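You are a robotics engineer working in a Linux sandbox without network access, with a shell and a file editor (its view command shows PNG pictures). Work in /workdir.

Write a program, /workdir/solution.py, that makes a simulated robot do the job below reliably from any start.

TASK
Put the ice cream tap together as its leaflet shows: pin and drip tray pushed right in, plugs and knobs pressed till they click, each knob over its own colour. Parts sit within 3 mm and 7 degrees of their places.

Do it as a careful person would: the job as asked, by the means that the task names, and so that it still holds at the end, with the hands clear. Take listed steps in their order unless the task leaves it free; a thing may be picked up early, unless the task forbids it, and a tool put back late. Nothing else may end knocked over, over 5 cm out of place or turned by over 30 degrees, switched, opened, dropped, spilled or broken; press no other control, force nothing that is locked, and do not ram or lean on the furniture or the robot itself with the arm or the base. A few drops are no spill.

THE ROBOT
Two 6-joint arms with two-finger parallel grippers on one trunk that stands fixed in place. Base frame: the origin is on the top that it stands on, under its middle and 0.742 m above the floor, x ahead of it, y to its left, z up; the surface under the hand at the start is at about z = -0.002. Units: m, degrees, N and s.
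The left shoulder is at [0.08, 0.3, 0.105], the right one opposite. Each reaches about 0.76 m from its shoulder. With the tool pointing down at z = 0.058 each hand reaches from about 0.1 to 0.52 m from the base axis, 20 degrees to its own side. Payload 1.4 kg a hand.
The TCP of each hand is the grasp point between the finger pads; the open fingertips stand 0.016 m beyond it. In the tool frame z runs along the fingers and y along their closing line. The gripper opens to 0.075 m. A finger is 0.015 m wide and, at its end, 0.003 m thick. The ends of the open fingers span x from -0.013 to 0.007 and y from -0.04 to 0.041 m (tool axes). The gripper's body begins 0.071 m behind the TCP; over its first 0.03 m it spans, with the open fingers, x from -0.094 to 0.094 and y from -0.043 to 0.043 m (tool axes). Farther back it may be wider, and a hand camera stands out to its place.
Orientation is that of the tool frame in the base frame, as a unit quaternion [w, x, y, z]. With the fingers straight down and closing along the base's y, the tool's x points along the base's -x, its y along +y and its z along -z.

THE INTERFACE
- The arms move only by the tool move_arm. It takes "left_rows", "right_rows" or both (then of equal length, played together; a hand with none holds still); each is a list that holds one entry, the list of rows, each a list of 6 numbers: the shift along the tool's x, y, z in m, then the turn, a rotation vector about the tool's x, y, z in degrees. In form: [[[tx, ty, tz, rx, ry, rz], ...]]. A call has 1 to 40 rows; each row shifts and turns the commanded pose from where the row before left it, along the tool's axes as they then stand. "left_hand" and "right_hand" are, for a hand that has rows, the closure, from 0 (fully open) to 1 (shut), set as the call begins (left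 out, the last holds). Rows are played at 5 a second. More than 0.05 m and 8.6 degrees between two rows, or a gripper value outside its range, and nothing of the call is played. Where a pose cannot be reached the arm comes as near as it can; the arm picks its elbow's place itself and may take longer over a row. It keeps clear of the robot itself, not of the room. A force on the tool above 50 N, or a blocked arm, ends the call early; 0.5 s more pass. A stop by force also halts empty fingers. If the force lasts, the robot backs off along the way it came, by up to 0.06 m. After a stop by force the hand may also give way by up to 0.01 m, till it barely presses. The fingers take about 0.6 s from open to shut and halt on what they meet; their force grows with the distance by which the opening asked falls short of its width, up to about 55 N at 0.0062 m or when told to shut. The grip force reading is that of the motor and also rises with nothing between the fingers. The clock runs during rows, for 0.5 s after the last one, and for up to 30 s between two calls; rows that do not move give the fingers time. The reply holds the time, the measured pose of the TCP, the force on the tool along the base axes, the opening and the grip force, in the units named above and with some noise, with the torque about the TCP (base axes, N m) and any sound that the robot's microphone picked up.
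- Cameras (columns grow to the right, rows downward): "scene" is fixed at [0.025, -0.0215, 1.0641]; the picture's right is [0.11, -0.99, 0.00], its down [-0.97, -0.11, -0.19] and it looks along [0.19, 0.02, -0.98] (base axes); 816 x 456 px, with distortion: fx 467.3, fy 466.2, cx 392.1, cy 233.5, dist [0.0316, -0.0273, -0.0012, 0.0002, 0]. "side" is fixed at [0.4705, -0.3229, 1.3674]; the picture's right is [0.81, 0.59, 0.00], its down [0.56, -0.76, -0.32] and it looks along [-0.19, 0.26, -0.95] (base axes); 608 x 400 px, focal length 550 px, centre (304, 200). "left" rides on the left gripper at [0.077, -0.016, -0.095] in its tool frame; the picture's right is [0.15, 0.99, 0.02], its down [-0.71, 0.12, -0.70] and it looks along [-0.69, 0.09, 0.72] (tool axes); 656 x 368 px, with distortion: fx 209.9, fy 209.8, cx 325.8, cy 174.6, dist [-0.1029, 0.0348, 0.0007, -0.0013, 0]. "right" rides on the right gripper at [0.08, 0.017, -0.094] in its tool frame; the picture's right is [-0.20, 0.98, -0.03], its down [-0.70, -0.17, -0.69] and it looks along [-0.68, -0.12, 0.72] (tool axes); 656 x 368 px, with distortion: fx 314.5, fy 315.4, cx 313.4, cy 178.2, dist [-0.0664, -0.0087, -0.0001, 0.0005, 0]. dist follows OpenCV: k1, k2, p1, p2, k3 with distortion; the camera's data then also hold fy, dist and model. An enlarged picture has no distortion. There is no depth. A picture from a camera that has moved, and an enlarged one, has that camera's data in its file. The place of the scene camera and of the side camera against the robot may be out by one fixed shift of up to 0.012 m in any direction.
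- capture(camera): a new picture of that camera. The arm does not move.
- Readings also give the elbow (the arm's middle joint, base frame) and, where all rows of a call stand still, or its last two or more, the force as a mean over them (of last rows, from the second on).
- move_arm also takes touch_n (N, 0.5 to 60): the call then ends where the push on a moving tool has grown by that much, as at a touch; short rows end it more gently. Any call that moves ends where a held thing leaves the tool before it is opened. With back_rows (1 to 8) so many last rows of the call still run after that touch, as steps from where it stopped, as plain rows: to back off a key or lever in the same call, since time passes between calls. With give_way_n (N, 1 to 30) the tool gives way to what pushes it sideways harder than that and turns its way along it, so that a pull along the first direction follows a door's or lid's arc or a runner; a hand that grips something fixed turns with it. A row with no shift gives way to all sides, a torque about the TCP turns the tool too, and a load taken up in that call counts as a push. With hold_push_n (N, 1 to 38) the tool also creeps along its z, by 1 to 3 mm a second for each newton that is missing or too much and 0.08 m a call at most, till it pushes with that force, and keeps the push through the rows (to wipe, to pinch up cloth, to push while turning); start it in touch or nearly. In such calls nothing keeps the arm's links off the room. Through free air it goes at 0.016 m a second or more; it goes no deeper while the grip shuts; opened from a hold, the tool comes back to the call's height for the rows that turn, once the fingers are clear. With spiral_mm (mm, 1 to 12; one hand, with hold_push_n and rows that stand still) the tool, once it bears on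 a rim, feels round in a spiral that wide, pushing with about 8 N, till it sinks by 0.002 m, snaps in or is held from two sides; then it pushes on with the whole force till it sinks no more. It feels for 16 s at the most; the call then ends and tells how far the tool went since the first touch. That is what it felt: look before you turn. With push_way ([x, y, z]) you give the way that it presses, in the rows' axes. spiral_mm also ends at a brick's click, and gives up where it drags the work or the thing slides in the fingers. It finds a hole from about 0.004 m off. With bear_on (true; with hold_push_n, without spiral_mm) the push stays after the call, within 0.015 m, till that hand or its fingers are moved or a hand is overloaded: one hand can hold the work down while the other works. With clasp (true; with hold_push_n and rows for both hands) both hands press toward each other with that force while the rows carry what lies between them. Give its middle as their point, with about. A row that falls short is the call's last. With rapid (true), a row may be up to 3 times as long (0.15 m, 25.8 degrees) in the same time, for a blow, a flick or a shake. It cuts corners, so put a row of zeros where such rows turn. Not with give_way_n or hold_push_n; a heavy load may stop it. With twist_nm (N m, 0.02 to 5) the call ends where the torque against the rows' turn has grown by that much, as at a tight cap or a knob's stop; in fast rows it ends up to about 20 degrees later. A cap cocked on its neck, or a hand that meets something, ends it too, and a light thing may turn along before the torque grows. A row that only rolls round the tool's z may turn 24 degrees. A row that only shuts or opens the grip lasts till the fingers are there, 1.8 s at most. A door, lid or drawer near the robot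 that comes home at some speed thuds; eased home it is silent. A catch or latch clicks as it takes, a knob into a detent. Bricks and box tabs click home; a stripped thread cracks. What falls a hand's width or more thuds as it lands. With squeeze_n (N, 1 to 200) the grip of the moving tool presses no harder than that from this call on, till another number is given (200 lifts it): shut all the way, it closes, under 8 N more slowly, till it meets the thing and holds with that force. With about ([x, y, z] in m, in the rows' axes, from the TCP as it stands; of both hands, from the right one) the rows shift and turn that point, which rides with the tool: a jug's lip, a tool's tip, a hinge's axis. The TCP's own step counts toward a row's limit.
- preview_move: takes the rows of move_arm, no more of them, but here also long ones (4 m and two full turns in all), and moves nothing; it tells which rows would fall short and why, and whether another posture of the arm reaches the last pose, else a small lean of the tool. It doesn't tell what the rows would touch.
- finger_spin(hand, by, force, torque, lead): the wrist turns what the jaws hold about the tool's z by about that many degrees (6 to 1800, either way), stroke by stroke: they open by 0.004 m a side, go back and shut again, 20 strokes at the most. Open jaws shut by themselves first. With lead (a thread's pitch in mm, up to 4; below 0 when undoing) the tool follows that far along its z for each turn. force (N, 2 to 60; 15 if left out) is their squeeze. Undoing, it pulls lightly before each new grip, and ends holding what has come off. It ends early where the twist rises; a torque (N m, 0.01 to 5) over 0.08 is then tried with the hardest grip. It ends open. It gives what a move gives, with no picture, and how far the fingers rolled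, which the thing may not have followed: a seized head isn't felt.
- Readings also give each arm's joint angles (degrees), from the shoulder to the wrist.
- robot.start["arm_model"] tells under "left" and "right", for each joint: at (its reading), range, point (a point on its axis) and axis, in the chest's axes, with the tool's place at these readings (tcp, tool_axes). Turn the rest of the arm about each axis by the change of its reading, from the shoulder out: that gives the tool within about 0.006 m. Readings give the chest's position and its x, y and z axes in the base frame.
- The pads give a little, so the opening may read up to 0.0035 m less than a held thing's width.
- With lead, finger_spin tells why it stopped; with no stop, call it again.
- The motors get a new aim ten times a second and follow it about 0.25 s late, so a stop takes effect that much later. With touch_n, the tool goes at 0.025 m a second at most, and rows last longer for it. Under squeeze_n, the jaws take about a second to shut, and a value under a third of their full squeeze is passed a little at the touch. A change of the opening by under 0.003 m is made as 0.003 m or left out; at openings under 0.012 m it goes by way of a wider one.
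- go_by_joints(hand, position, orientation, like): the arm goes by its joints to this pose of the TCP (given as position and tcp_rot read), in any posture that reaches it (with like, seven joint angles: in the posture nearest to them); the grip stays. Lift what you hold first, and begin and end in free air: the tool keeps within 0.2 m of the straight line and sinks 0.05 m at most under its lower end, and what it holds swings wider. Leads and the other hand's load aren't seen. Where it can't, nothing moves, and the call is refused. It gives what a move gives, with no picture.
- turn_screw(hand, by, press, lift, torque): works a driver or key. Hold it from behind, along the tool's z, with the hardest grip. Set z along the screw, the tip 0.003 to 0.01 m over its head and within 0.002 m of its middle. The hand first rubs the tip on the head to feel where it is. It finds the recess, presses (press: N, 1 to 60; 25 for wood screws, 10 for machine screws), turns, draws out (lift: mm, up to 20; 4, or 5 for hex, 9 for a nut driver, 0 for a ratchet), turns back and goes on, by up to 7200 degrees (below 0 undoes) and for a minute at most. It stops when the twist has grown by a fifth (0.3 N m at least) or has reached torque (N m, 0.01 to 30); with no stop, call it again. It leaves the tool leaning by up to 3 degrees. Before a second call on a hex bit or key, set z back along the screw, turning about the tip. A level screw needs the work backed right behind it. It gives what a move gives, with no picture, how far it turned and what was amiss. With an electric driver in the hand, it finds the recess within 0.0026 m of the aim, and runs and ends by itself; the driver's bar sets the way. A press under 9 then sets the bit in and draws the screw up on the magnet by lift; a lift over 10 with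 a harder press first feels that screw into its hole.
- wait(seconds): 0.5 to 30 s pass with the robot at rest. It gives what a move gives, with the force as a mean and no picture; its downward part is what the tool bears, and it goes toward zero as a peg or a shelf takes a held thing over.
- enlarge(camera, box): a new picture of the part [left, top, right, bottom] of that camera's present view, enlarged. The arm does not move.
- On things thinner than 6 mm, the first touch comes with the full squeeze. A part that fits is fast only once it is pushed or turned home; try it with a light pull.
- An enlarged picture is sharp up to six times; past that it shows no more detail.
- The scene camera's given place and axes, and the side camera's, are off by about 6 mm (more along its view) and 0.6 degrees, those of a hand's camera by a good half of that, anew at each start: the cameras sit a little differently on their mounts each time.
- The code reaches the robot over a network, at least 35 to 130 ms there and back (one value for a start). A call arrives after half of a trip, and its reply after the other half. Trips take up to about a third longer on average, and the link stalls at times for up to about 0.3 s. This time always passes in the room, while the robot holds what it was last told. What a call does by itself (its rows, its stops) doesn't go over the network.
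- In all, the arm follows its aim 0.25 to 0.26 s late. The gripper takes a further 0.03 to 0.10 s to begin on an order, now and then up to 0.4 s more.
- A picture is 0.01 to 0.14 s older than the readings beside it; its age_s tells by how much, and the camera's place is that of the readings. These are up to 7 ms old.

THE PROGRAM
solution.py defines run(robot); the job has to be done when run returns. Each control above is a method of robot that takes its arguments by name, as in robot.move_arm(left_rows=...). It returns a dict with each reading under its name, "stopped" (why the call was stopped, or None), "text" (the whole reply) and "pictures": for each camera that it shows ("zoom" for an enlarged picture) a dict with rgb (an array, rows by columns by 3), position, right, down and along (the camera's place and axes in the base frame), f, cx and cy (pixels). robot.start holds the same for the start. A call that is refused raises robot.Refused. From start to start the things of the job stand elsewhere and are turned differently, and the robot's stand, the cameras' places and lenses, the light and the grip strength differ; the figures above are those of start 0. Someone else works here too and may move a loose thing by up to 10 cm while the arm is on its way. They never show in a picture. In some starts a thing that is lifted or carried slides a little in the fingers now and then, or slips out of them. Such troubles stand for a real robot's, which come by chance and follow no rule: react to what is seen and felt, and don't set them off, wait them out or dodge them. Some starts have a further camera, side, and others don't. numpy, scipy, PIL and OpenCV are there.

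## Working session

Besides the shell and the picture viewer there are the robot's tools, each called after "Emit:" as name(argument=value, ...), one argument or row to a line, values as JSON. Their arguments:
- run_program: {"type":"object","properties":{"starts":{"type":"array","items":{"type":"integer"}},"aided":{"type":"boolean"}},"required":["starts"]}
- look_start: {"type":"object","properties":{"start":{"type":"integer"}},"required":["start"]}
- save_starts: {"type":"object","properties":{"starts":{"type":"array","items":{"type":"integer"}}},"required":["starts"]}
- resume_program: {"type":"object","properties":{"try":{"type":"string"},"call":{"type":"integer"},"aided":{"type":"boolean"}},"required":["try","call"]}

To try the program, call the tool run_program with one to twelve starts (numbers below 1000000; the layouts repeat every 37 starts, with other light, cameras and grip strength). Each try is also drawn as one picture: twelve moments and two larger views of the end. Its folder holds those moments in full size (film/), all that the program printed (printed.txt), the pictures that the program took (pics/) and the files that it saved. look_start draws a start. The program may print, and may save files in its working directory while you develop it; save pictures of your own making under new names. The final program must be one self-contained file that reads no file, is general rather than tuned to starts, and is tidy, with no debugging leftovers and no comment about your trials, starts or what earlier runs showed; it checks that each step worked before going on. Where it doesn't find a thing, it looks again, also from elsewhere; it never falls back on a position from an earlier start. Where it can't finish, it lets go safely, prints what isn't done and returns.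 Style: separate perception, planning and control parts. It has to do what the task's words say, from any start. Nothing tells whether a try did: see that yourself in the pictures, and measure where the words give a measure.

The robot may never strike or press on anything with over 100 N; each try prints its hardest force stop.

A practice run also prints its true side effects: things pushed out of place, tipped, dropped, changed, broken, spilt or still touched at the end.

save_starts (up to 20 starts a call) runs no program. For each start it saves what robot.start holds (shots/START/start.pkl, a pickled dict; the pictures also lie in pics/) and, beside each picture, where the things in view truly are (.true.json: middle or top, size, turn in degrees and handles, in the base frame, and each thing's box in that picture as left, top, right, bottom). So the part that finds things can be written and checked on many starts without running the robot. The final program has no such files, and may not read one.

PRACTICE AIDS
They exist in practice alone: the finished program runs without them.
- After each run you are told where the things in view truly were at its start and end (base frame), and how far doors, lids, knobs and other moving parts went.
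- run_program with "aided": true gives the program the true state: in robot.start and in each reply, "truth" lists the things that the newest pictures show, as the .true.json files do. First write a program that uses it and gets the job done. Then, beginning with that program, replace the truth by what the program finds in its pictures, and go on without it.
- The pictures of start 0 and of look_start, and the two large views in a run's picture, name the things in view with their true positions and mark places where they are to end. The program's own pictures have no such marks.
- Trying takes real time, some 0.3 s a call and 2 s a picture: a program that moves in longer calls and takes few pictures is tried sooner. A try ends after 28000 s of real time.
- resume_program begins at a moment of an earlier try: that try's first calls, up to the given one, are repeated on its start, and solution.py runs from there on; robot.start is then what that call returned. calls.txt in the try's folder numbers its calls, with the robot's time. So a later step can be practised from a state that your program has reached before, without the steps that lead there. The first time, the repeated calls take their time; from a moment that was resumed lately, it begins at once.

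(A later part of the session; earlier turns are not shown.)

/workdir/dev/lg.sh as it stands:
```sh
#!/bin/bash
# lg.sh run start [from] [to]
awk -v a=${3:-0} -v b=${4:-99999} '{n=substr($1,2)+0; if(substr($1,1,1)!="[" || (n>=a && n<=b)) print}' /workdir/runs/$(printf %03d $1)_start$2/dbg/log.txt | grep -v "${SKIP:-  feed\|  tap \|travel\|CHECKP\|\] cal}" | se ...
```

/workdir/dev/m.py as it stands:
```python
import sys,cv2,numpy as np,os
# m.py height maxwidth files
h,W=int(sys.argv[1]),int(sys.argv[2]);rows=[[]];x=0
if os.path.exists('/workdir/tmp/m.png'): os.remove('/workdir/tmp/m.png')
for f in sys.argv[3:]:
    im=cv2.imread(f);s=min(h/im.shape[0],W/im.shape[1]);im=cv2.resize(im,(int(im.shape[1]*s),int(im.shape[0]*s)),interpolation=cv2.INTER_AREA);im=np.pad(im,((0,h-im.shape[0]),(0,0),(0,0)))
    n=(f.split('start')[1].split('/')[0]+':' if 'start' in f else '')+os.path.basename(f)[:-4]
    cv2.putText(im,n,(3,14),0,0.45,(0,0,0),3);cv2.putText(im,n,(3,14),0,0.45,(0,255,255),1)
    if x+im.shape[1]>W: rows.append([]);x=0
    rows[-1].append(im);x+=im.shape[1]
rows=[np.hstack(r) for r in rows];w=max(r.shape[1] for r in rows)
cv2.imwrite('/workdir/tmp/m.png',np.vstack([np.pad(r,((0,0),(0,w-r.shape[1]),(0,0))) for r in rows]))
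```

```bash
cd /workdir && cat src/h_planning.py
```

```text
from g_world import *

# ======================================================================================
# Planning: free space and ways through it
# ======================================================================================

# Balls (x, y, z, radius) in the tool's frame that cover a finger, with y from its pad, and the hand.
FINGER_BALLS = MM * np.array(
    [(4, 1.4, 13, 3), (-4, 1.4, 13, 3), (-6.5, 1.7, 11, 3), (4, 2, 7, 3), (-11, 2, 6, 3)]
    + [(x, 2.5, 0, 5.5) for x in (2, -6, -14)] + [(x, 4, -10, 5.5) for x in (2, -10, -22)]
    + [(x, 7, -22, 9) for x in (0, -15, -30)] + [(x, 10, -34, 9) for x in (0, -20, -43)]
    + [(x, 13, -47, 14) for x in (-4, -30, -56)] + [(x, 14, -64, 21) for x in (-9, -44, -78)])
HAND_BALLS = MM * np.array(
    [(x, y, -80, 21) for x in (-11, -46, -82) for y in (-32, 0, 32)]
    + [(-44, 0, z, 38) for z in (-120, -150, -185)] + [(-85, y, -104, 21) for y in (-14, 14)]
    + [(15, 0, -122, 21), (48, 0, -117, 21)])
POLE = np.array([(0.024, 0, 0), (-0.27, 0, 0.7)])
CRUISE_HEIGHT, CRUISE_GAP, WIDE_OPEN = 0.10, 20 * MM, 0.075
PARK = np.array([25, -25, 0, 75, 0, 0]) * DEG


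def balls_of(arm, q, width, load=None, as_read=False):
    """Centres and radii of the balls that cover fingers, hand, forearm and load, for postures (n, 6)."""
    errors = arm.errors * (not as_read)
    camera = np.append(apply(arm.bracket, -12 * MM * EZ), 21 * MM)
    finger = FINGER_BALLS + [0, width / 2, 0, 0]
    held = np.zeros((0, 4)) if load is None else np.column_stack([load, np.full(len(load), 3 * MM)])
    hand = np.vstack([finger, finger * [1, -1, 1, 1], HAND_BALLS, camera, held])
    tool, joints, _ = arm.kinematics.chain(q + arm.bend(q, errors))
    links = [joints[:, 4]] + [joints[:, 3] + share * (joints[:, 2] - joints[:, 3]) for share in (0, 0.25, 0.5, 0.75, 1)]
    centres = np.concatenate([apply_each(tool, hand[:, :3]), np.stack(links, 1)], 1)
    return apply(arm.foot(errors), centres), np.append(hand[:, 3], [55 * MM] * 6)


def self_gaps(arm, q, centres, radii):
    """The least gap from these balls to the arm's own upper arm, both arms' feet and the camera pole."""
    base, joints = arm.kinematics.base, arm.kinematics.chain(q)[1]
    upper = distance_to_line(centres[:, :-6], joints[:, 1:2], joints[:, 2:3]) - 0.044 - radii[:-6]
    beyond_feet = np.abs(np.stack([centres[..., 0], np.abs(centres[..., 1]), centres[..., 2]], -1) - np.abs(base) * [1, 1, 0])
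    fixed = np.min([np.linalg.norm(np.maximum(beyond_feet - FOOT, 0), axis=-1) - 0.003,
                    distance_to_line(centres, base * [1, -1, 0], base * [1, -1, 2]) - 0.075,
                    distance_to_line(centres, *POLE) - 0.038], 0)
    return np.minimum(upper.min(1), (fixed - radii).min(1))


def load_of(arm, scale):
    return apply(arm.held.in_hand, arm.held.kind.cover * scale * MM) if arm.held else None


def distance_to_line(points, start, end):
    run = end - start
    share = np.clip(((points - start) * run).sum(-1, keepdims=True) / (run * run).sum(-1, keepdims=True), 0, 1)
    return np.linalg.norm(points - start - share * run, axis=-1)


def joint_path(postures, step=1.5 * DEG):
    """Postures in even, small steps along straight legs in joint space."""
    legs = [np.linspace(a, b, int(norm(b - a) / step) + 2)[1:] for a, b in zip(postures, postures[1:])]
    return np.vstack([postures[:1]] + legs)


class Space:
    """Tells how far an arm is from the things on the table, from itself and from the other arm.
    The gaps err on the safe side; `leeway` takes so much of that back."""

    FAR = 35 * MM

    def __init__(self, world, without=None, leeway=0.0):
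        self.table, self.heights, self.leeway, self.mishaps = world.table, world.heights(without), leeway, world.mishaps
        if world.overview is None and world.tap_known:
            self.heights = np.maximum(self.heights, self.feared(world))
        cells = np.argwhere(self.heights > 0)
        tops = self.heights[tuple(cells.T)]
        counts = np.maximum((tops - cv2.erode(self.heights, disc(1))[tuple(cells.T)]) / CELL, 1).astype(int)
        depths = np.arange(counts.sum()) - np.repeat(np.cumsum(counts) - counts, counts)
        skin = np.repeat(place_of(cells, self.table) + EZ * tops[:, None], counts, 0) - EZ * CELL * depths[:, None]
        self.tree, self.balls = cKDTree(skin, balanced_tree=False), None

    @staticmethod
    def feared(world):
        """Heights to keep above while there is no map: a leaflet may lean beside the tap or behind it."""
        x, y, _ = apply(inverse(world.calibration.tap), place_of(np.moveaxis(np.indices(MAP_SHAPE), 0, -1), 0)).T
        return np.clip(2.2 * (x - np.where(np.abs(y) < 0.13, 0.09, -0.04)), 0, LEAFLET_HEIGHT).T * (x.T < 0.26)

    def beside(self, arm, postures, load):
        """This space with the other arm in it, in all these postures."""
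        space, (centres, radii) = copy.copy(self), balls_of(arm, np.array(postures), WIDE_OPEN, load)
        upper = arm.kinematics.base + np.linspace(0, 0.8, 5)[:, None] * (centres[:, -1:] - arm.kinematics.base)
        centres, radii = np.concatenate([centres, upper], 1), np.append(radii, radii[-5:])
        space.balls = centres.reshape(-1, 3), np.tile(radii, len(centres))
        return space

    def gaps(self, arm, q, width, load=None, floor=0.0):
        """The least gap for each of the postures (n, 6). Fingertips may come close to the table."""
        centres, radii = balls_of(arm, q, width, load)
        heights = centres[..., 2] - self.table
        gaps = (heights - radii - floor) * np.where((radii < 6 * MM) & (floor == 0), 3, 1)
        gaps[heights < self.heights[cell_of(centres)]] = -0.01
        read = balls_of(arm, q, WIDE_OPEN, as_read=True)
        own = np.minimum(self_gaps(arm, q, centres, radii) + 5 * MM, self_gaps(arm, q, *read)) + self.leeway
        least = np.minimum(gaps.min(1), own).clip(max=self.FAR)
        for radius in np.unique(radii)[::-1]:
            live = least > 0
            near = self.tree.query(centres[live][:, radii == radius], distance_upper_bound=radius + self.FAR, eps=0.05)[0]
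            least[live] = np.minimum(least[live], near.min(1) - radius + min(self.leeway, radius / 2))
        return np.minimum(least, self.from_other_arm(arm, q, load)) if self.balls else least

    def from_other_arm(self, arm, q, load):
        (centres, radii), (others, sizes) = balls_of(arm, q, WIDE_OPEN, load), self.balls
        near = np.min([cKDTree(others[sizes == size]).query(centres, distance_upper_bound=size + 0.11)[0] - size
                       for size in np.unique(sizes)], 0)
        return (near - radii).min(1) - 0.012

    def costs(self, arm, tools, width, load=None):
        """How awkward it is to go through each series of tool poses (poses, ..., 4, 4); inf where impossible.
        Postures like those in which the present step has already failed count as awkward."""
        flat = tools.reshape(len(tools), -1, 4, 4)
        costs = np.full(flat.shape[1], np.inf)
        extremes = np.array([(-0.095, 0, -0.05), (0, 0.05, -0.07), (0, -0.05, -0.07), arm.bracket[:3, 3]])
        live = np.flatnonzero((flat[..., 2, :3] @ extremes.T + flat[..., 2, 3:]).min((0, 2)) > self.table)
        q, room = arm.joints_for(flat[:, live], 1)
        room = np.minimum(room, 80 * DEG - np.abs(q[..., 4])).min(0)
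        live, q, room = live[room > 2 * DEG], q[:, room > 2 * DEG], room[room > 2 * DEG]
        if len(live):
            gap = np.full(len(live), np.inf)
            for postures in q:
                gap[gap > 0] = np.minimum(gap[gap > 0], self.gaps(arm, postures[gap > 0], width, load))
            costs[live] = np.where(gap > 0.5 * MM, 5 * np.exp(-gap / 0.004) + np.exp(-gap / 0.012), np.inf)
            costs[live] += 3 * np.exp(-room / (4 * DEG))
            for posture in [posture for owner, posture in self.mishaps if owner is arm]:
                costs[live] += 3 * np.exp(-((q - posture) ** 2).sum(2).min(0) / (25 * DEG) ** 2)
        return costs.reshape(tools.shape[1:-2])

    def cruising_gaps(self, arm, q, width, load):
        solved, room = arm.kinematics.solve(arm.kinematics.forward(q))
        sound = (np.abs(solved - q).max(1) < 1e-3) & (room > 0)
        return np.where(sound, self.gaps(arm, q, width, load, CRUISE_HEIGHT - CRUISE_GAP), -1.0)

    def climb(self, arm, q, width, load):
        """Postures straight up from q till the hand is well clear, leaning no more than it must."""
        tool = arm.tool_at(q)
        leans = Rotation.from_rotvec(np.outer(np.arange(0, 70, 2) * DEG, np.cross(level(q[0]), EZ))).as_matrix()
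        steps = tool[:3, 3] + EZ * np.arange(0.015, 0.25, 0.015)[:, None, None]
        postures, room = arm.joints_for(pose(leans @ tool[:3, :3], steps))
        path = np.array([q] + [row[free.argmax()] for row, free in zip(postures, room > 2 * DEG) if free.any()])
        gaps = np.minimum(self.cruising_gaps(arm, path, width, load), CRUISE_GAP + 3 * MM)
        return path[:gaps.argmax() + 1]

    def route(self, arm, start, goal, width, load=None):
        """Postures that lead from start to goal: up, across and down. None where there is no way."""
        up, down = (self.climb(arm, q, width, load) for q in (start, goal))
        ends, chance = np.array([up[-1], down[-1]]), np.random.default_rng(0)
        needed = min(CRUISE_GAP, self.cruising_gaps(arm, ends, width, load).min() - 3 * MM)
        if needed < 2 * MM:
            return None
        vias = ends[0] + chance.random((150, 1)).round(1) * (ends[1] - ends[0])
        vias += chance.normal([0, -12, -14, 0, 0, 0], [14, 12, 14, 18, 18, 30], (150, 6)) * DEG * chance.uniform(0.2, 1.8, (150, 1))
        vias = vias[np.abs(vias[:, 4]) < 75 * DEG]
        nodes = np.vstack([ends, vias[self.cruising_gaps(arm, vias, width, load) > needed + 8 * MM]])
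        lengths = np.linalg.norm((nodes[:, None] - nodes) * [1, 1, 1, 0.6, 0.6, 0.4], axis=2) + 0.3
        passed = set()
        for _ in range(150):
            before, legs = dijkstra(lengths, indices=1, return_predecessors=True)[1], [0]
            while legs[-1] not in (1, -9999):
                legs.append(before[legs[-1]])
            if legs[-1] != 1:
                break
            for a, b in set(zip(legs, legs[1:])) - passed:
                if self.cruising_gaps(arm, joint_path(nodes[[a, b]], 2 * DEG), width, load).min() > needed:
                    passed.add((a, b))
                else:
                    lengths[a, b] = lengths[b, a] = 0
            if passed >= set(zip(legs, legs[1:])):
                return up[1:], np.vstack([nodes[legs[1:]], down[-2:1:-1]]), down[:-1][1::-1]
        return None


# ======================================================================================
# Planning: looks, grasps and pushes
# ======================================================================================


def plan_looks(space, arm, points, blockers, dislike, distances=(0.2, 0.25, 0.32, 0.42)):
    """Postures from which the hand's camera sees these points, the best first. `dislike` rates lines of sight."""
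    mount = arm.mount()
    gaze = mount[:3, :3] @ unit([0, -0.28, 1])
    facing, dip, distance, roll = np.meshgrid(np.arange(0, 360, 15) * DEG, np.arange(20, 90, 13) * DEG, distances,
                                              np.arange(-180, 180, 22.5) * DEG, indexing='ij')
    axes = tool_axes(facing, math.pi / 2 - dip) @ rot_about(2, roll) @ rot_between(gaze, EZ)
    axes, distance = axes.reshape(-1, roll.shape[-1], 3, 3), distance[..., 0].ravel()
    sights = axes[:, 0] @ gaze
    eyes = points.mean(0) - sights * distance[:, None]
    q, room = arm.joints_for(pose(axes, eyes[:, None] - axes @ mount[:3, 3]), 1)
    costs = np.where((room > 4 * DEG) & (np.abs(q[..., 4]) < 70 * DEG), 0.25 * np.linalg.norm(q - arm.q, axis=-1), np.inf)
    costs += (dislike(sights) + 5 * distance)[:, None]
    rated = []
    for k in np.argsort(costs.min(1))[:np.isfinite(costs.min(1)).sum()]:
        if len(rated) >= 3 and costs[k].min() > sorted(cost for cost, _ in rated)[2]:
            break
        rolls = np.isfinite(costs[k])
        gaps = space.cruising_gaps(arm, q[k, rolls], arm.width, None)
        if gaps.max() > CRUISE_GAP + 3 * MM:
            hidden = first_hit(blockers, eyes[k], points - eyes[k]) < 0.99
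            if space.balls:
                hidden |= (distance_to_line(space.balls[0], eyes[k], points[:, None]) < space.balls[1]).any(1)
            totals = np.where(gaps > CRUISE_GAP + 3 * MM, costs[k, rolls] - 20 * gaps, np.inf)
            rated.append((totals.min() + 5 * hidden.mean(), q[k, rolls][totals.argmin()]))
    return [posture for _, posture in sorted(rated, key=lambda pair: pair[0])[:3]]


def plan_peek(space, arm, hover, points, width):
    """A pose close to the one over a grasp, from which the hand's camera sees these points."""
    lens, mount = arm.lens, arm.mount()
    back, up, lean = (a.ravel() for a in np.meshgrid(np.arange(0, 0.13, 0.02), [0, 0.02, 0.045], np.arange(-30, 11, 10) * DEG))
    turned = hover @ pose(rot_about(1, -lean))
    peeks = shift(np.outer(back, unit(np.cross(EZ, hover[:3, 1]))) + np.outer(up, EZ)) @ turned
    local = apply_each(inverse(peeks @ mount), points)
    flat = local[..., :2] / np.maximum(local[..., 2:], 1e-3)
    unseen = (flat[..., 1] < max(0.06 - lens['cy'] / lens['f'], -0.7)) | (flat[..., 1] > 0.02) | (np.abs(flat[..., 0]) > 0.8)
    halfway = np.array([blend(hover, peek, 0.5) for peek in peeks])
    costs = space.costs(arm, np.array([peeks, halfway]), width) + 4 * unseen.mean(1) + 8 * (back + up) + np.abs(lean)
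    return peeks[costs.argmin()] if np.isfinite(costs.min()) else hover


def unlike(sights_so_far, dip=45 * DEG):
    """Dislike of lines of sight that are close to earlier ones, or far from this steepness."""
    def dislike(sights):
        alike = np.max([np.zeros(len(sights))] + [(sights @ earlier) ** 2 for earlier in sights_so_far], 0)
        return 3 * alike ** 2 + 2 * (np.arcsin(-sights[:, 2]) - dip) ** 2
    return dislike


def grasps_of(kind, scale):
    """Tool poses in a part's frame: (ways to hold it, turns of the part that look the same, 4, 4)."""
    facings = {TRAY: [-90, 90], LEVER: range(0, 360, 15)}.get(kind, [0])
    leans = {TRAY: range(-30, 41, 10), VALVE: range(-100, 101, 10), LEVER: range(-90, 91, 15),
             PIN: range(-130, 131, 10)}.get(kind, range(-180, 180, 10))
    ways = np.array([pose(tool_axes(facing * DEG, lean * DEG), grip * scale * MM)
                     for grip in kind.grips for facing in facings for lean in leans])
    return kind.turns @ (ways @ inverse(PINCH))[:, None]


def backed_off(tools, distance):
    """Tool poses raised out of a grasp without moving along the closing line."""
    closing = tools[..., :3, 1]
    return shift(unit(EZ - closing * closing[..., 2:] - 0.3 * tools[..., :3, 2]) * distance) @ tools


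HOVER, ROOMY = 0.04, 10 * MM


def table_costs(space, arm, tools, width):
    """The cost of gripping something on the table in each of these poses, coming with the fingers that wide."""
    slant = np.abs(tools[..., 2, 1])
    costs = np.full(slant.shape, np.inf)
    upright = tools[slant < 0.3]
    costs[slant < 0.3] = space.costs(arm, np.array([upright, backed_off(upright, HOVER)]), width)
    return costs + 12 * slant ** 2 + 1 + tools[..., 2, 2]


STANDOFF = 15


def seat_costs(world, space, arm, seat, grasps):
    """The cost of taking a part into its seat in each of these grasps."""
    last = world.seat_frame(seat, seat.release) @ grasps
    stages = [world.seat_frame(seat, seat.entry + STANDOFF) @ grasps, last, backed_off(last, 0.02)]
    if seat.entry - seat.release > 30:
        stages.append(world.seat_frame(seat, (seat.entry + seat.release) / 2) @ grasps)
    space = copy.copy(space)
    space.leeway += 8 * MM * (seat.kind is TRAY)
    costs = space.costs(arm, np.array(stages), (seat.kind.width * world.scale + 10) * MM)
    return costs + 0.5 * (1 + last[..., 2, 2]) + 3 * last[..., 2, 1] ** 2


def stopovers(world, space, kind, count=6):
    """Poses in which a part may be put down on roomy, bare places near the arms, with the risk of each."""
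    taken = world.covered | (space.heights > 0)
    room = ndimage.distance_transform_edt(~taken) * CELL - min(kind.radius, 30) * MM
    places = place_of(np.moveaxis(np.indices(MAP_SHAPE), 0, -1), world.table)
    reaches = np.array([np.linalg.norm((places - arm.kinematics.base)[..., :2], axis=2) for arm in world.arms])
    merit = np.minimum(room, 0.06) - 0.15 * np.maximum(reaches.max(0), 0.38)
    merit[(room < 0.01) | (reaches.min(0) < 0.17) | (reaches.min(0) > 0.46)] = -np.inf
    options = []
    while count and np.isfinite(merit.max()):
        spot = places.reshape(-1, 3)[merit.argmax()]
        merit[np.linalg.norm(places - spot, axis=2) < 0.07] = -np.inf
        poses = [(kind.resting(rest, spot, yaw, world.scale), 2.0 * (kind is PLUG and rest == 1))
                 for rest in range(1 if kind is LEVER else len(kind.rests)) for yaw in kind.yaws(rest, 36 * DEG)]
        poses = [option for option in poses if not taken[cell_of(apply(option[0], kind.cover * world.scale * MM))].any()]
        options, count = options + poses, count - bool(poses)
    return options


def plan_put_down(world, arm, frames):
    """The tool's pose that puts the held part into the easiest of these poses on the table, or None."""
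    tools = frames[:, None] @ arm.held.kind.turns @ inverse(arm.held.in_hand)
    for lift in (2 * MM, 5 * MM, 10 * MM):
        costs = table_costs(Space(world), arm, shift(lift * EZ) @ tools, arm.width + 2 * ROOMY)
        if np.isfinite(costs.min()):
            return shift((lift - 2 * MM) * EZ) @ tools.reshape(-1, 4, 4)[costs.argmin()]
    return None


class Transfer:
    """One pick and where it leads: to a seat, or first to one of some poses on the table to be grasped afresh.
    The part is `width` wide in the grasp, and the fingers come with `margin` to spare on each side."""

    def __init__(self, cost, part, seat, arm, grasp, stopover, width, margin=ROOMY):
        self.cost, self.part, self.seat, self.arm, self.grasp, self.stopover = cost, part, seat, arm, grasp, stopover
        self.width, self.margin = width, margin


def plan_rescue(world, part, seat):
    """The first move for a part that lies too tightly for a useful grasp: any grasp that gets it to a roomy place."""
    kind, size = part.kind, world.scale * MM
    families = [(grasps_of(kind, world.scale).reshape(-1, 4, 4), kind.width * size)]
    length = np.ptp(kind.skin[:, 2]) * size
    if abs(part.frame[2, 2]) < 0.5 and kind.fold == ROUND:
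        families.append((shift(-EZ * size * (40 if kind is VALVE else 4)) @ families[0][0], kind.width * size))
        if length < 0.05:
            axes = rot_about(2, np.arange(0, 360, 10) * DEG)[:, None] @ rot_about(0, np.array([-90, 90]) * DEG)
            families.append((pose(axes.reshape(-1, 3, 3), EZ * length / 2) @ inverse(PINCH), length))
    frames = [frame for frame, risk in stopovers(world, Space(world), kind) if not risk]
    for leeway in (0, 4 * MM, 8 * MM, 12 * MM):
        space, options = Space(world, part, leeway), []
        for (grasps, width), arm, lift, margin in itertools.product(families, world.arms, (0, 3 * MM), (5 * MM, ROOMY)):
            tools = shift(lift * EZ) @ part.frame @ grasps
            costs = table_costs(space, arm, tools, width + 2 * margin) + (lift > 0) + (margin < ROOMY)
            options.append(Transfer(costs.min(), part, seat, arm, inverse(part.frame) @ tools[costs.argmin()], frames, width, margin))
        best = min(options, key=lambda option: option.cost)
        if np.isfinite(best.cost):
            return [best]
    return []


def plan_transfers(world, seats, detour):
    """For seats of one kind, the first moves of the best ways to fill them. A stopover costs `detour`."""
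    kind, scale = seats[0].kind, world.scale
    grasps, parts = grasps_of(kind, scale), world.loose(kind)
    space, width = Space(world, parts[0] if len(parts) == 1 else None), kind.width * scale * MM
    picks = np.array([[table_costs(Space(world, part), arm, part.frame @ grasps, width + 2 * ROOMY) for arm in world.arms]
                      for part in parts])
    onward = np.array([[[seat_costs(world, space, arm, seat, grasps).min(1)] for arm in world.arms] for seat in seats])
    if np.isinf(onward).all():
        return []
    stops = [None]

    def best_transfers():
        totals = picks.min(3)[:, None, :, None] + onward
        transfers = []
        for i, j in zip(*linear_sum_assignment(np.minimum(totals.min((2, 3, 4)), 99))):
            hand, stop, way = np.unravel_index(totals[i, j].argmin(), totals.shape[2:])
            grasp = grasps[way, picks[i, hand, way].argmin()]
            transfers.append(Transfer(totals[i, j].min(), parts[i], seats[j], world.arms[hand], grasp, stops[stop], width))
        return transfers

    options = stopovers(world, space, kind) if max(t.cost for t in best_transfers()) > detour + 2 else []
    if options:
        stops += [[frame] for frame, _ in options]
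        tools = np.array(stops[1:])[:, None] @ grasps
        tolls = detour + np.array([risk for _, risk in options])
        there = np.array([table_costs(space, arm, tools, width + 2 * ROOMY).min(2) for arm in world.arms])
        left = tolls + (there + onward).min((1, 3))
        again = (there + left[:, None, :, None]).min(2, keepdims=True)
        left = np.minimum(left, tolls + (there + again).min((1, 3)))
        onward = np.concatenate([onward, there + left[:, None, :, None]], 2)
    return [transfer for transfer in best_transfers() if np.isfinite(transfer.cost)] or plan_rescue(world, parts[0], seats[0])


FINGERTIPS = MM * corners((-5.9, -2.7, 16), (7, 2.7, 16))[::2]


def plan_push(world, part, point, way, length):
    """The arm, the pose of its fingers at the first touch and their opening, for pushing a point along a way.
    The fingers are shut, but for the tray, which runs straight only when pushed at two points."""
    space, best = Space(world, part), (np.inf, None, None)
    if part.kind is TRAY:
        facings, leans = np.meshgrid([0, math.pi], np.arange(10, 71, 5) * DEG)
        axes, width = tool_axes(heading(way) + facings, leans * np.cos(facings)).reshape(-1, 3, 3), 0.065
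    else:
        tilt, side, roll = (a.ravel() * DEG for a in np.meshgrid(range(0, 66, 5), range(0, 360, 20), range(0, 360, 30)))
        across = np.cross(way, EZ if abs(way[2]) < 0.9 else EX)
        axes = np.column_stack([across, np.cross(way, across), way]) @ rot_about(2, side) @ rot_about(1, tilt)
        axes, width = axes @ rot_about(2, roll), 0.0
    tips = FINGERTIPS @ np.swapaxes(axes, 1, 2)
    foremost = np.exp((tips @ way) / MM)
    touch = (tips * foremost[..., None]).sum(1) / foremost.sum(1, keepdims=True)
    tools = pose(axes, point - touch)
    stages = np.array([shift(way * ahead) @ tools for ahead in (length, -0.015)])
    whole = Space(world)
    for arm in world.arms:
        costs = space.costs(arm, stages, width)
        live = np.flatnonzero(np.isfinite(costs))
        if len(live):
            q = arm.joints_for(tools[live], 1)[0]
            _, joints, hinges = arm.kinematics.chain(q)
            levers = np.cross(hinges[:, 3:], point - joints[:, 3:]) @ way
            totals = costs[live] + (100 if way[2] else 30) * (levers ** 2).sum(1) + 0.1 * np.abs(q[:, 5])
            totals += whole.costs(arm, stages[1:, live], width)
            totals[arm.joints_for(shift(way * (length + 0.03)) @ tools[live], 1)[1] < 0] = np.inf
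            best = min(best, (totals.min(), arm, tools[live[totals.argmin()]]), key=lambda option: option[0])
    return *best[1:], width
```

```bash
cd /workdir && python3 dev/m.py 380 1500 runs/020_start5/dbg/0447_held.jpg runs/020_start5/dbg/0455_held.jpg; sed -n '440,459p' runs/020_start5/dbg/calls.txt | grep move_arm | sed 's/.*left_position: \([^|]*\).*left_force: \([^|]*\).*left_joint angles: \([^|]*\).*right_force: \([^|]*\).*/\1 \2 \3 \4/' | cut -c1-200; ls runs/020_start5/film runs/020_start5/pics | head -30
```

```text
[0.3437, -0.0391, 0.1521]  [2.0, -3.2, 1.0]  [53.5, 25.1, 0.0, 68.9, 62.6, 107.2, 32.3]  [1.7, -1.0, 1.8] 
[0.345, -0.0379, 0.1518]  [-2.9, -1.4, -2.8]  [52.8, 25.1, 0.0, 68.8, 62.7, 105.6, 31.6]  [0.4, -0.3, 1.7] 
[0.3455, -0.0377, 0.152]  [-2.3, -2.3, -1.1]  [52.7, 25.1, 0.0, 68.8, 62.6, 105.4, 31.6]  [0.6, -0.1, 1.5] 
[0.3456, -0.0378, 0.1525]  [-2.7, -2.8, -0.2]  [52.7, 25.0, 0.0, 68.8, 62.6, 105.5, 31.5]  [0.2, -1.2, 1.3] 
[0.346, -0.0376, 0.1525]  [-3.7, -1.6, -0.8]  [52.6, 25.0, 0.0, 68.8, 62.6, 105.5, 31.4]  [0.7, -1.0, 1.4] 
[0.3465, -0.0374, 0.1526]  [-5.1, -3.1, -0.3]  [52.6, 25.0, 0.0, 68.8, 62.5, 105.6, 31.4]  [1.0, -0.7, 1.7] 
[0.3465, -0.037, 0.1522]  [-6.5, -1.9, -1.8]  [52.6, 24.6, 0.0, 69.5, 61.9, 105.6, 31.4]  [0.8, -1.4, 1.5] 
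[0.3469, -0.0368, 0.1519]  [-7.7, -1.0, -0.6]  [52.5, 24.7, 0.0, 69.5, 61.9, 105.6, 31.3]  [0.6, 0.2, 1.7] 
[0.3472, -0.0367, 0.152]  [-9.3, 0.2, -1.0]  [52.5, 24.7, 0.0, 69.5, 61.9, 105.7, 31.2]  [1.0, -0.4, 1.3] 
[0.3478, -0.0368, 0.1521]  [-10.6, -0.8, -2.4]  [52.5, 24.7, 0.0, 69.5, 61.9, 105.8, 31.2]  [0.4, -0.5, 2.4] 
[0.3483, -0.0366, 0.1524]  [-11.8, -0.3, -3.2]  [52.5, 24.8, 0.0, 69.2, 62.0, 105.8, 30.9]  [1.3, -1.6, 1.8] 
[0.3496, -0.035, 0.1529]  [-11.5, -2.1, -2.6]  [52.3, 24.8, 0.0, 69.2, 62.0, 105.9, 30.7]  [0.8, -0.3, 2.1] 
[0.3501, -0.0343, 0.1526]  [-8.1, -7.3, 3.2]  [52.2, 24.6, 0.0, 69.5, 61.7, 106.0, 30.2]  [1.9, -0.8, 1.8] 
[0.3778, -0.0174, 0.1581]  [-4.9, -5.0, 0.8]  [49.9, 24.0, 0.0, 70.5, 58.9, 110.5, 28.0]  [0.9, -0.9, 2.6] 
[0.3617, -0.0286, 0.1563]  [-1.2, 3.7, -2.1]  [51.1, 24.0, 0.0, 70.2, 60.1, 107.1, 28.7]  [1.1, -0.7, 2.3] 
[0.3566, -0.0323, 0.1545]  [1.6, -0.8, 0.6]  [51.6, 24.0, 0.0, 70.4, 60.1, 106.4, 29.3]  [1.1, -1.8, 2.4] 
runs/020_start5/film:
00_0s.png
01_43s.png
02_110s.png
03_202s.png
04_283s.png
05_436s.png
06_602s.png
07_940s.png
08_1103s.png
09_1288s.png
10_1590s.png
11_1814s.png

runs/020_start5/pics:
000_left.json
000_left.png
000_right.json
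000_right.png
000_scene.json
000_scene.png
000_side.json
000_side.png
008_zoom.json
008_zoom.png
010_zoom.json
010_zoom.png
012_zoom.json
012_zoom.png
015_zoom.json
```

View /workdir/tmp/m.png

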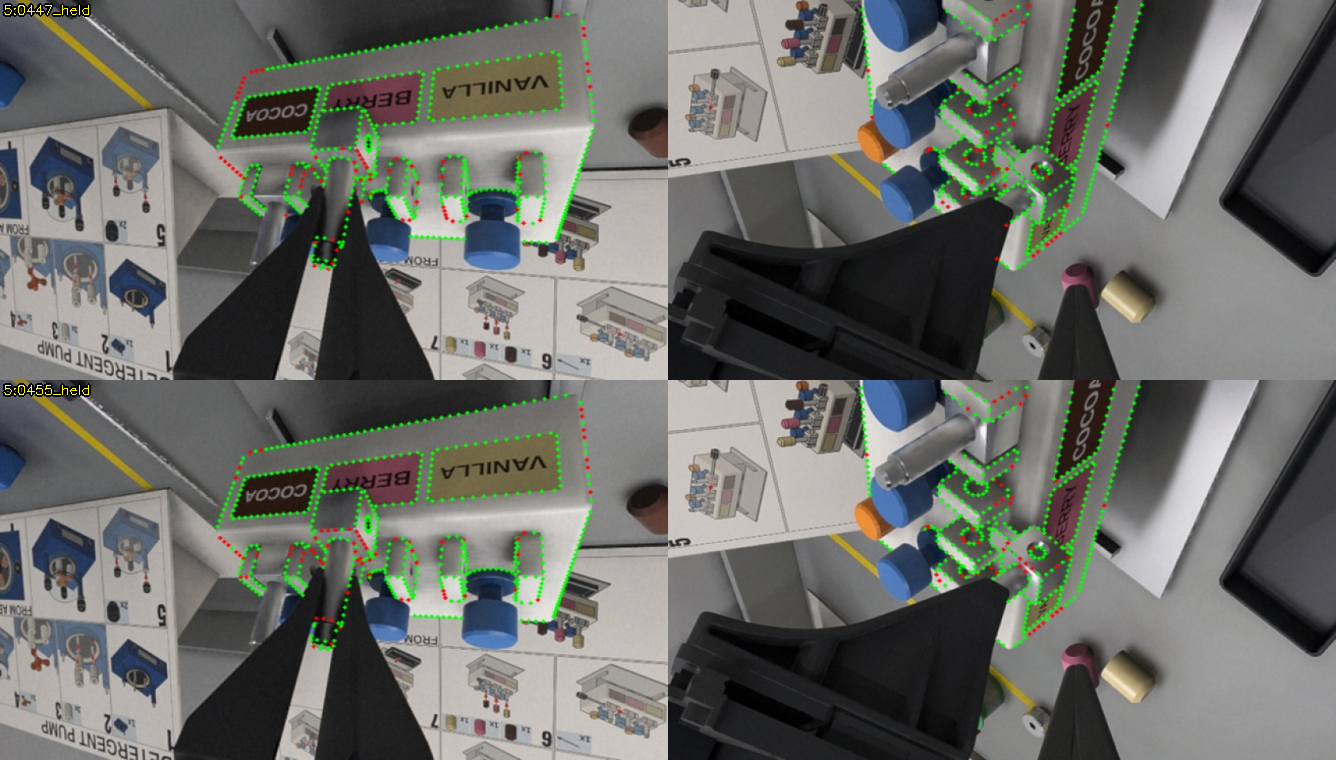

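```bash
cd /workdir && SKIP='CHECKP\|  tap' dev/lg.sh 20 2 474 507; echo; SKIP='CHECKP\|  tap\|travel' dev/lg.sh 20 7 770 887; ls runs/020_start2/dbg/0[45]*held.jpg runs/020_start7/dbg/0[78]*held.jpg | tr '\n' ' '
```

```text
[474 735s] feed 12.0 reached 11.9 push 0.3 behind 0.6 [-0. 0.3 -0. -0. -0. -0. ]
[475 736s] feed 24.0 reached 23.4 push 0.4 behind 1.2 [0.2 0. 0. -0. -0. -0. ]
[476 737s] feed 34.0 reached 34.6 push 0.8 behind 0.6 [0.2 -0. 0. -0.1 0.1 0.1]
[477 738s] feed 40.0 reached 40.4 push 0.1 behind 0.2 [0.1 0.3 0. 0. -0. -0. ]
[478 740s] picked lever miss 0.5 width 10.5
[481 743s] held 0.34 108 [2.4 0.2 1.4 1.6 -12.8 -1.5]
[484 752s] travel right [5, 2, 2] [26. 6. 10. 70. 29. 109.] lack [0.2 -0.1 0.3 0.2 -1. 0. ]
[486 758s] travel left [13, 2, 0] [-39. -21. 26. 39. -24. 15.] lack [-0.6 -0.1 -0. 0.1 1.1 -0.4]
[488 758s] held 0.32 162 [0.9 0.3 -0.5 1. -11.4 -1.5]
[488 758s] offset [36.789 12.401 10.406]
[495 768s] settled 6.5
[497 768s] held 0.27 164 [-0.3 -0.2 -0.1 -0.1 1.1 0.5]
[497 768s] offset [33.865 7.969 2.665]
[503 777s] settled 0.8
[505 777s] held 0.23 153 [0.2 0.3 -0.7 -0. 0. 0.1]
[505 777s] offset [27.204 0.317 0.393]
[506 779s] SETBACK the lever is not seen in the fingers

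[775 1400s] held 0.66 149 [-0.1 0.1 -0.1 0.5 0.1 0.7]
[775 1400s] offset [40.769 3.515 1.08 ]
[777 1403s] settled 0.6
[779 1403s] held 0.68 142 [0.3 0.3 -0.2 -0. 0. 0. ]
[779 1403s] offset [29.398 1.316 0.164]
[780 1404s] feed 2.2 reached 1.3 push -0.9 behind 0.8 [0.1 -1.1 0.7 0.2 -0. -0.1]
[781 1405s] feed 4.3 reached 4.5 push 0.2 behind -0.9 [0.4 -0.5 0.9 0.1 0.2 0.1]
[782 1406s] feed 6.5 reached 7.0 push 0.2 behind -1.5 [0.2 -0.9 0.8 0.1 0.2 0.1]
[783 1407s] feed 9.1 reached 9.2 push -0.7 behind -1.6 [0.2 -0.1 0.4 0. 0.1 -0.3]
[784 1408s] feed 12.4 reached 13.5 push 2.3 behind -1.4 [-0.4 0.3 -0.8 -0. -0.1 0.1]
[785 1409s] feed 16.1 reached 15.1 push 0.7 behind -0.2 [0.1 -0.9 0.6 0.1 0. 0.1]
[786 1410s] feed 20.4 reached 21.5 push 1.3 behind -1.2 [0.1 -0.3 0.4 0. 0. -0.1]
[787 1411s] feed 25.8 reached 25.0 push 1.0 behind -1.4 [-0.1 -0.3 -0. 0.3 0.1 -0.1]
[789 1418s] feed 31.7 reached 26.1 push -0.9 behind 4.4 STIR [0. -0.1 0.1 0.2 1.3 -0.7]
[791 1424s] feed 31.7 reached 25.4 push -3.8 behind 5.4 STIR [-0.8 0.3 -1.6 -0.1 0. 0. ]
[794 1425s] held 0.66 96 [0.1 -0. -0.2 -0. -0.2 -0.5]
[794 1425s] offset [6.299 1.711 0.665]
[801 1431s] held 0.67 143 [-0.5 -0.3 0.4 0.2 0. 0.4]
[801 1431s] offset [31.64 2.333 0.812]
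[804 1435s] settled 0.5
[806 1435s] held 0.68 141 [0.1 0.2 -0.1 -0.1 0.2 0.1]
[806 1435s] offset [27.909 1.313 0.338]
[807 1437s] feed 2.2 reached 1.2 push -0.0 behind 2.6 [0.5 0.6 0.6 -0.1 0.1 0.1]
[809 1443s] feed 4.3 reached 5.3 push 1.1 behind 2.9 STIR [0.3 0.1 0.5 0.2 0. -0.1]
[810 1444s] feed 6.5 reached 5.5 push 4.7 behind 5.2 [0.4 0.1 0.7 0.2 0. -0. ]
[811 1445s] feed 9.1 reached 8.1 push 3.8 behind 6.5 [0.1 -1.1 0.7 0.3 -0. -0. ]
[812 1446s] feed 12.4 reached 11.0 push 4.4 behind 7.9 [-0.4 -0.5 -0.4 -0.2 -0.1 -0. ]
[813 1447s] feed 16.1 reached 16.8 push 5.5 behind 6.2 [0.1 0.2 0.1 0.2 0.2 -0. ]
[814 1448s] feed 20.4 reached 19.8 push 5.1 behind 6.9 [-0. 0.4 -0.3 0.2 0.1 -0.1]
[815 1449s] feed 25.8 reached 24.9 push 5.1 behind 7.8 [0.3 0. 0.5 -0.3 0.1 -0.2]
[816 1450s] feed 31.7 reached 26.3 push 5.9 behind 11.9 [0.2 -0.4 0.5 0.2 0.8 -0.4]
[818 1456s] feed 31.7 reached 25.9 push 2.4 behind 8.7 STIR [-0.7 -1.6 -0.4 -0.2 0.6 0.4]
[821 1457s] held 0.64 99 [0.2 0.1 -0.1 0.2 -0.1 0. ]
[821 1457s] offset [6.152 1.146 0.692]
[828 1463s] held 0.7 145 [-0.5 -0.3 0.4 0.1 0.2 0.1]
[828 1463s] offset [33.757 4.466 0.887]
[830 1466s] settled 0.7
[832 1466s] held 0.71 140 [0.1 -0.1 -0.2 -0.2 0. 0.1]
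[832 1466s] offset [29.869 0.589 0.476]
[833 1468s] feed 2.2 reached 2.9 push 0.1 behind -2.7 [0.6 1.2 0.4 0. 0.1 -0.1]
[834 1469s] feed 4.3 reached 4.3 push -1.3 behind -0.8 [-0.1 -0.2 -0. 0.1 0. -0.1]
[836 1475s] feed 6.5 reached 5.5 push -2.7 behind -0.5 STIR [0.6 1.9 0.1 -0. 0.4 -0.3]
[838 1482s] feed 9.1 reached 12.9 push -4.2 behind -2.7 STIR [-0.2 -0.5 -0.1 0.6 -0.8 0.1]
[840 1488s] feed 16.1 reached 17.5 push -4.0 behind -4.7 STIR [0.1 -0.3 0.3 0.5 0.3 -0.4]
[842 1494s] feed 20.4 reached 19.3 push -4.6 behind -3.6 STIR [0.1 -0.4 0.4 0.2 0.2 -0.2]
[843 1495s] feed 25.8 reached 23.1 push 0.3 behind 2.9 [-0.1 -0.7 0.2 -0.1 0.3 0.3]
[844 1496s] feed 31.7 reached 26.7 push 4.1 behind 8.9 [0. -0.8 0.4 0.5 0.8 -0.9]
[846 1503s] feed 31.7 reached 26.5 push -2.2 behind 7.0 STIR [-0.3 -1.5 0.1 -0.4 0.6 0.2]
[849 1504s] held 0.67 95 [0.3 0. -0.1 -0.3 -0.2 -0.4]
[849 1504s] offset [6.323 0.52 1.029]
[856 1510s] held 0.69 144 [-0.4 -0. 0.3 0.5 0.2 0.5]
[856 1510s] offset [33.805 2.849 0.938]
[857 1512s] settled 0.8
[859 1512s] held 0.7 137 [-0. -0.2 -0.3 -0.2 0.1 0. ]
[859 1512s] offset [30.021 0.955 0.083]
[860 1514s] feed 2.2 reached 1.8 push -0.2 behind 0.3 [0.1 -0.2 0.3 -0.2 -0.2 -0.1]
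[861 1515s] feed 4.3 reached 5.0 push 0.2 behind -0.8 [0.3 1.3 -0. -0. -0.1 -0.2]
[862 1516s] feed 6.5 reached 5.2 push 0.8 behind 0.3 [0.1 0.6 -0. 0. 0.1 -0.2]
[864 1522s] feed 9.1 reached 5.9 push 0.6 behind 4.4 STIR [0.3 0.2 0.4 -0. 1.1 -0.2]
[866 1528s] feed 12.4 reached 6.2 push -0.6 behind 8.9 STIR [-0. -0. 0. 0.5 0.8 -0.9]
[868 1535s] feed 16.1 reached 6.4 push -1.0 behind 14.1 STIR [-0.1 -0.9 0.2 0.5 1. -0.6]
[870 1541s] feed 20.4 reached 24.4 push -2.1 behind 2.6 STIR [-0.1 -1.1 0.3 0.1 -2.3 0.9]
[871 1542s] feed 25.8 reached 25.6 push 1.4 behind -1.4 [0. -1.1 0.5 0. 0.2 0.5]
[873 1549s] feed 31.7 reached 26.5 push -1.3 behind 3.9 STIR [-0. -0.6 0.3 0.2 1.3 -0.6]
[875 1555s] feed 31.7 reached 26.1 push -2.8 behind 3.6 STIR [-1.3 -0.8 -1.9 0.2 -0.1 -0.2]
[878 1556s] held 0.63 100 [0.3 0.1 0.1 -0.5 0.2 -0.6]
[878 1556s] offset [6.442 1.997 1.092]
[885 1562s] held 0.68 142 [-0.4 -0.3 0.3 0.4 0. 1.1]
[885 1562s] offset [35.269 3.044 0.897]
[886 1564s] SETBACK the lever does not go in
runs/020_start2/dbg/0432_held.jpg runs/020_start2/dbg/0439_held.jpg runs/020_start2/dbg/0444_held.jpg runs/020_start2/dbg/0448_held.jpg runs/020_start2/dbg/0462_held.jpg runs/020_start2/dbg/0481_held.jpg runs/020_start2/dbg/0488_held.jpg runs/020_start2/dbg/0497_held.jpg runs/020_start2/dbg/0505_held.jpg runs/020_start2/dbg/0513_held.jpg runs/020_start7/dbg/0768_held.jpg runs/020_start7/dbg/0775_held.jpg runs/020_start7/dbg/0779_held.jpg runs/020_start7/dbg/0794_held.jpg runs/020_start7/dbg/0801_held.jpg runs/020_start7/dbg/0806_held.jpg runs/020_start7/dbg/0821_held.jpg runs/020_start7/dbg/0828_held.jpg runs/020_start7/dbg/0832_held.jpg runs/020_start7/dbg/0849_held.jpg runs/020_start7/dbg/0856_held.jpg runs/020_start7/dbg/0859_held.jpg runs/020_start7/dbg/0878_held.jpg runs/020_start7/dbg/0885_held.jpg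 runs/020_start7/dbg/0892_held.jpg 
```

```bash
cd /workdir && python3 dev/m.py 420 1700 runs/020_start2/dbg/0481_held.jpg runs/020_start2/dbg/0505_held.jpg runs/020_start7/dbg/0779_held.jpg runs/020_start7/dbg/0794_held.jpg; grep -h "seated\|transfer" runs/020_start7/dbg/log.txt | head -24 | cut -c1-110
```

```text
[56 122s] transfer valve [  0.  -55.   62.6] right 0.7 lean 30 None
[136 362s] transfer valve [  0.  -55.   62.6] right 0.7 lean 30 None
[186 421s] seated 0.54 66 [-0.669  0.099  0.354]
[186 421s] transfer valve [ 0.   0.  62.6] right 0.7 lean 30 None
[239 490s] seated 0.59 63 [-0.739  0.631  0.261]
[239 490s] transfer valve [ 0.  55.  62.6] left 3.6 lean -80 (66, array([ 0.128,  0.08 , -0.004]), 0.028022453
[329 657s] seated 0.62 76 [-0.582  0.048  0.317]
[331 657s] seated 0.65 74 [-0.524  0.054  0.316]
[340 710s] transfer valve [ 0.  55.  62.6] left 3.5 lean -50 None
[343 723s] transfer valve [ 0.  55.  62.6] right 4.9 lean -50 (1, array([ 0.122, -0.03 , -0.003]), 0.028002949
[375 774s] transfer valve [ 0.  55.  62.6] right 0.9 lean 30 None
[425 834s] seated 0.37 65 [-0.38   0.041  0.285]
[425 834s] transfer plug [40.  55.  92.3] left 7.5 lean -100 (1, array([0.164, 0.096, 0.005]), 0.0232527258671
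[454 881s] transfer plug [40.  55.  92.3] left 2.3 lean 90 None
[499 948s] seated 0.41 33 [1.964 1.315 1.318]
[506 965s] seated 0.61 49 [1.537 0.101 0.193]
[522 983s] seated 0.6 49 [0.31  0.085 0.182]
[522 983s] transfer plug [ 40.  -55.   92.3] left 2.0 lean -168 (66, array([0.099, 0.068, 0.006]), np.float64(
[551 1023s] transfer plug [ 40.  -55.   92.3] right 6.4 lean -90 (1, array([ 0.168, -0.176,  0.006]), 0.023243
[581 1068s] transfer plug [ 40.  -55.   92.3] right 2.3 lean 50 None
[630 1143s] seated 0.46 37 [1.925 0.67  1.39 ]
[636 1150s] seated 0.55 52 [1.289 0.517 1.353]
[652 1168s] seated 0.54 51 [0.348 0.792 1.063]
[652 1168s] transfer lever [-33.  -55.  114.6] right 2.2 lean 15 None
```

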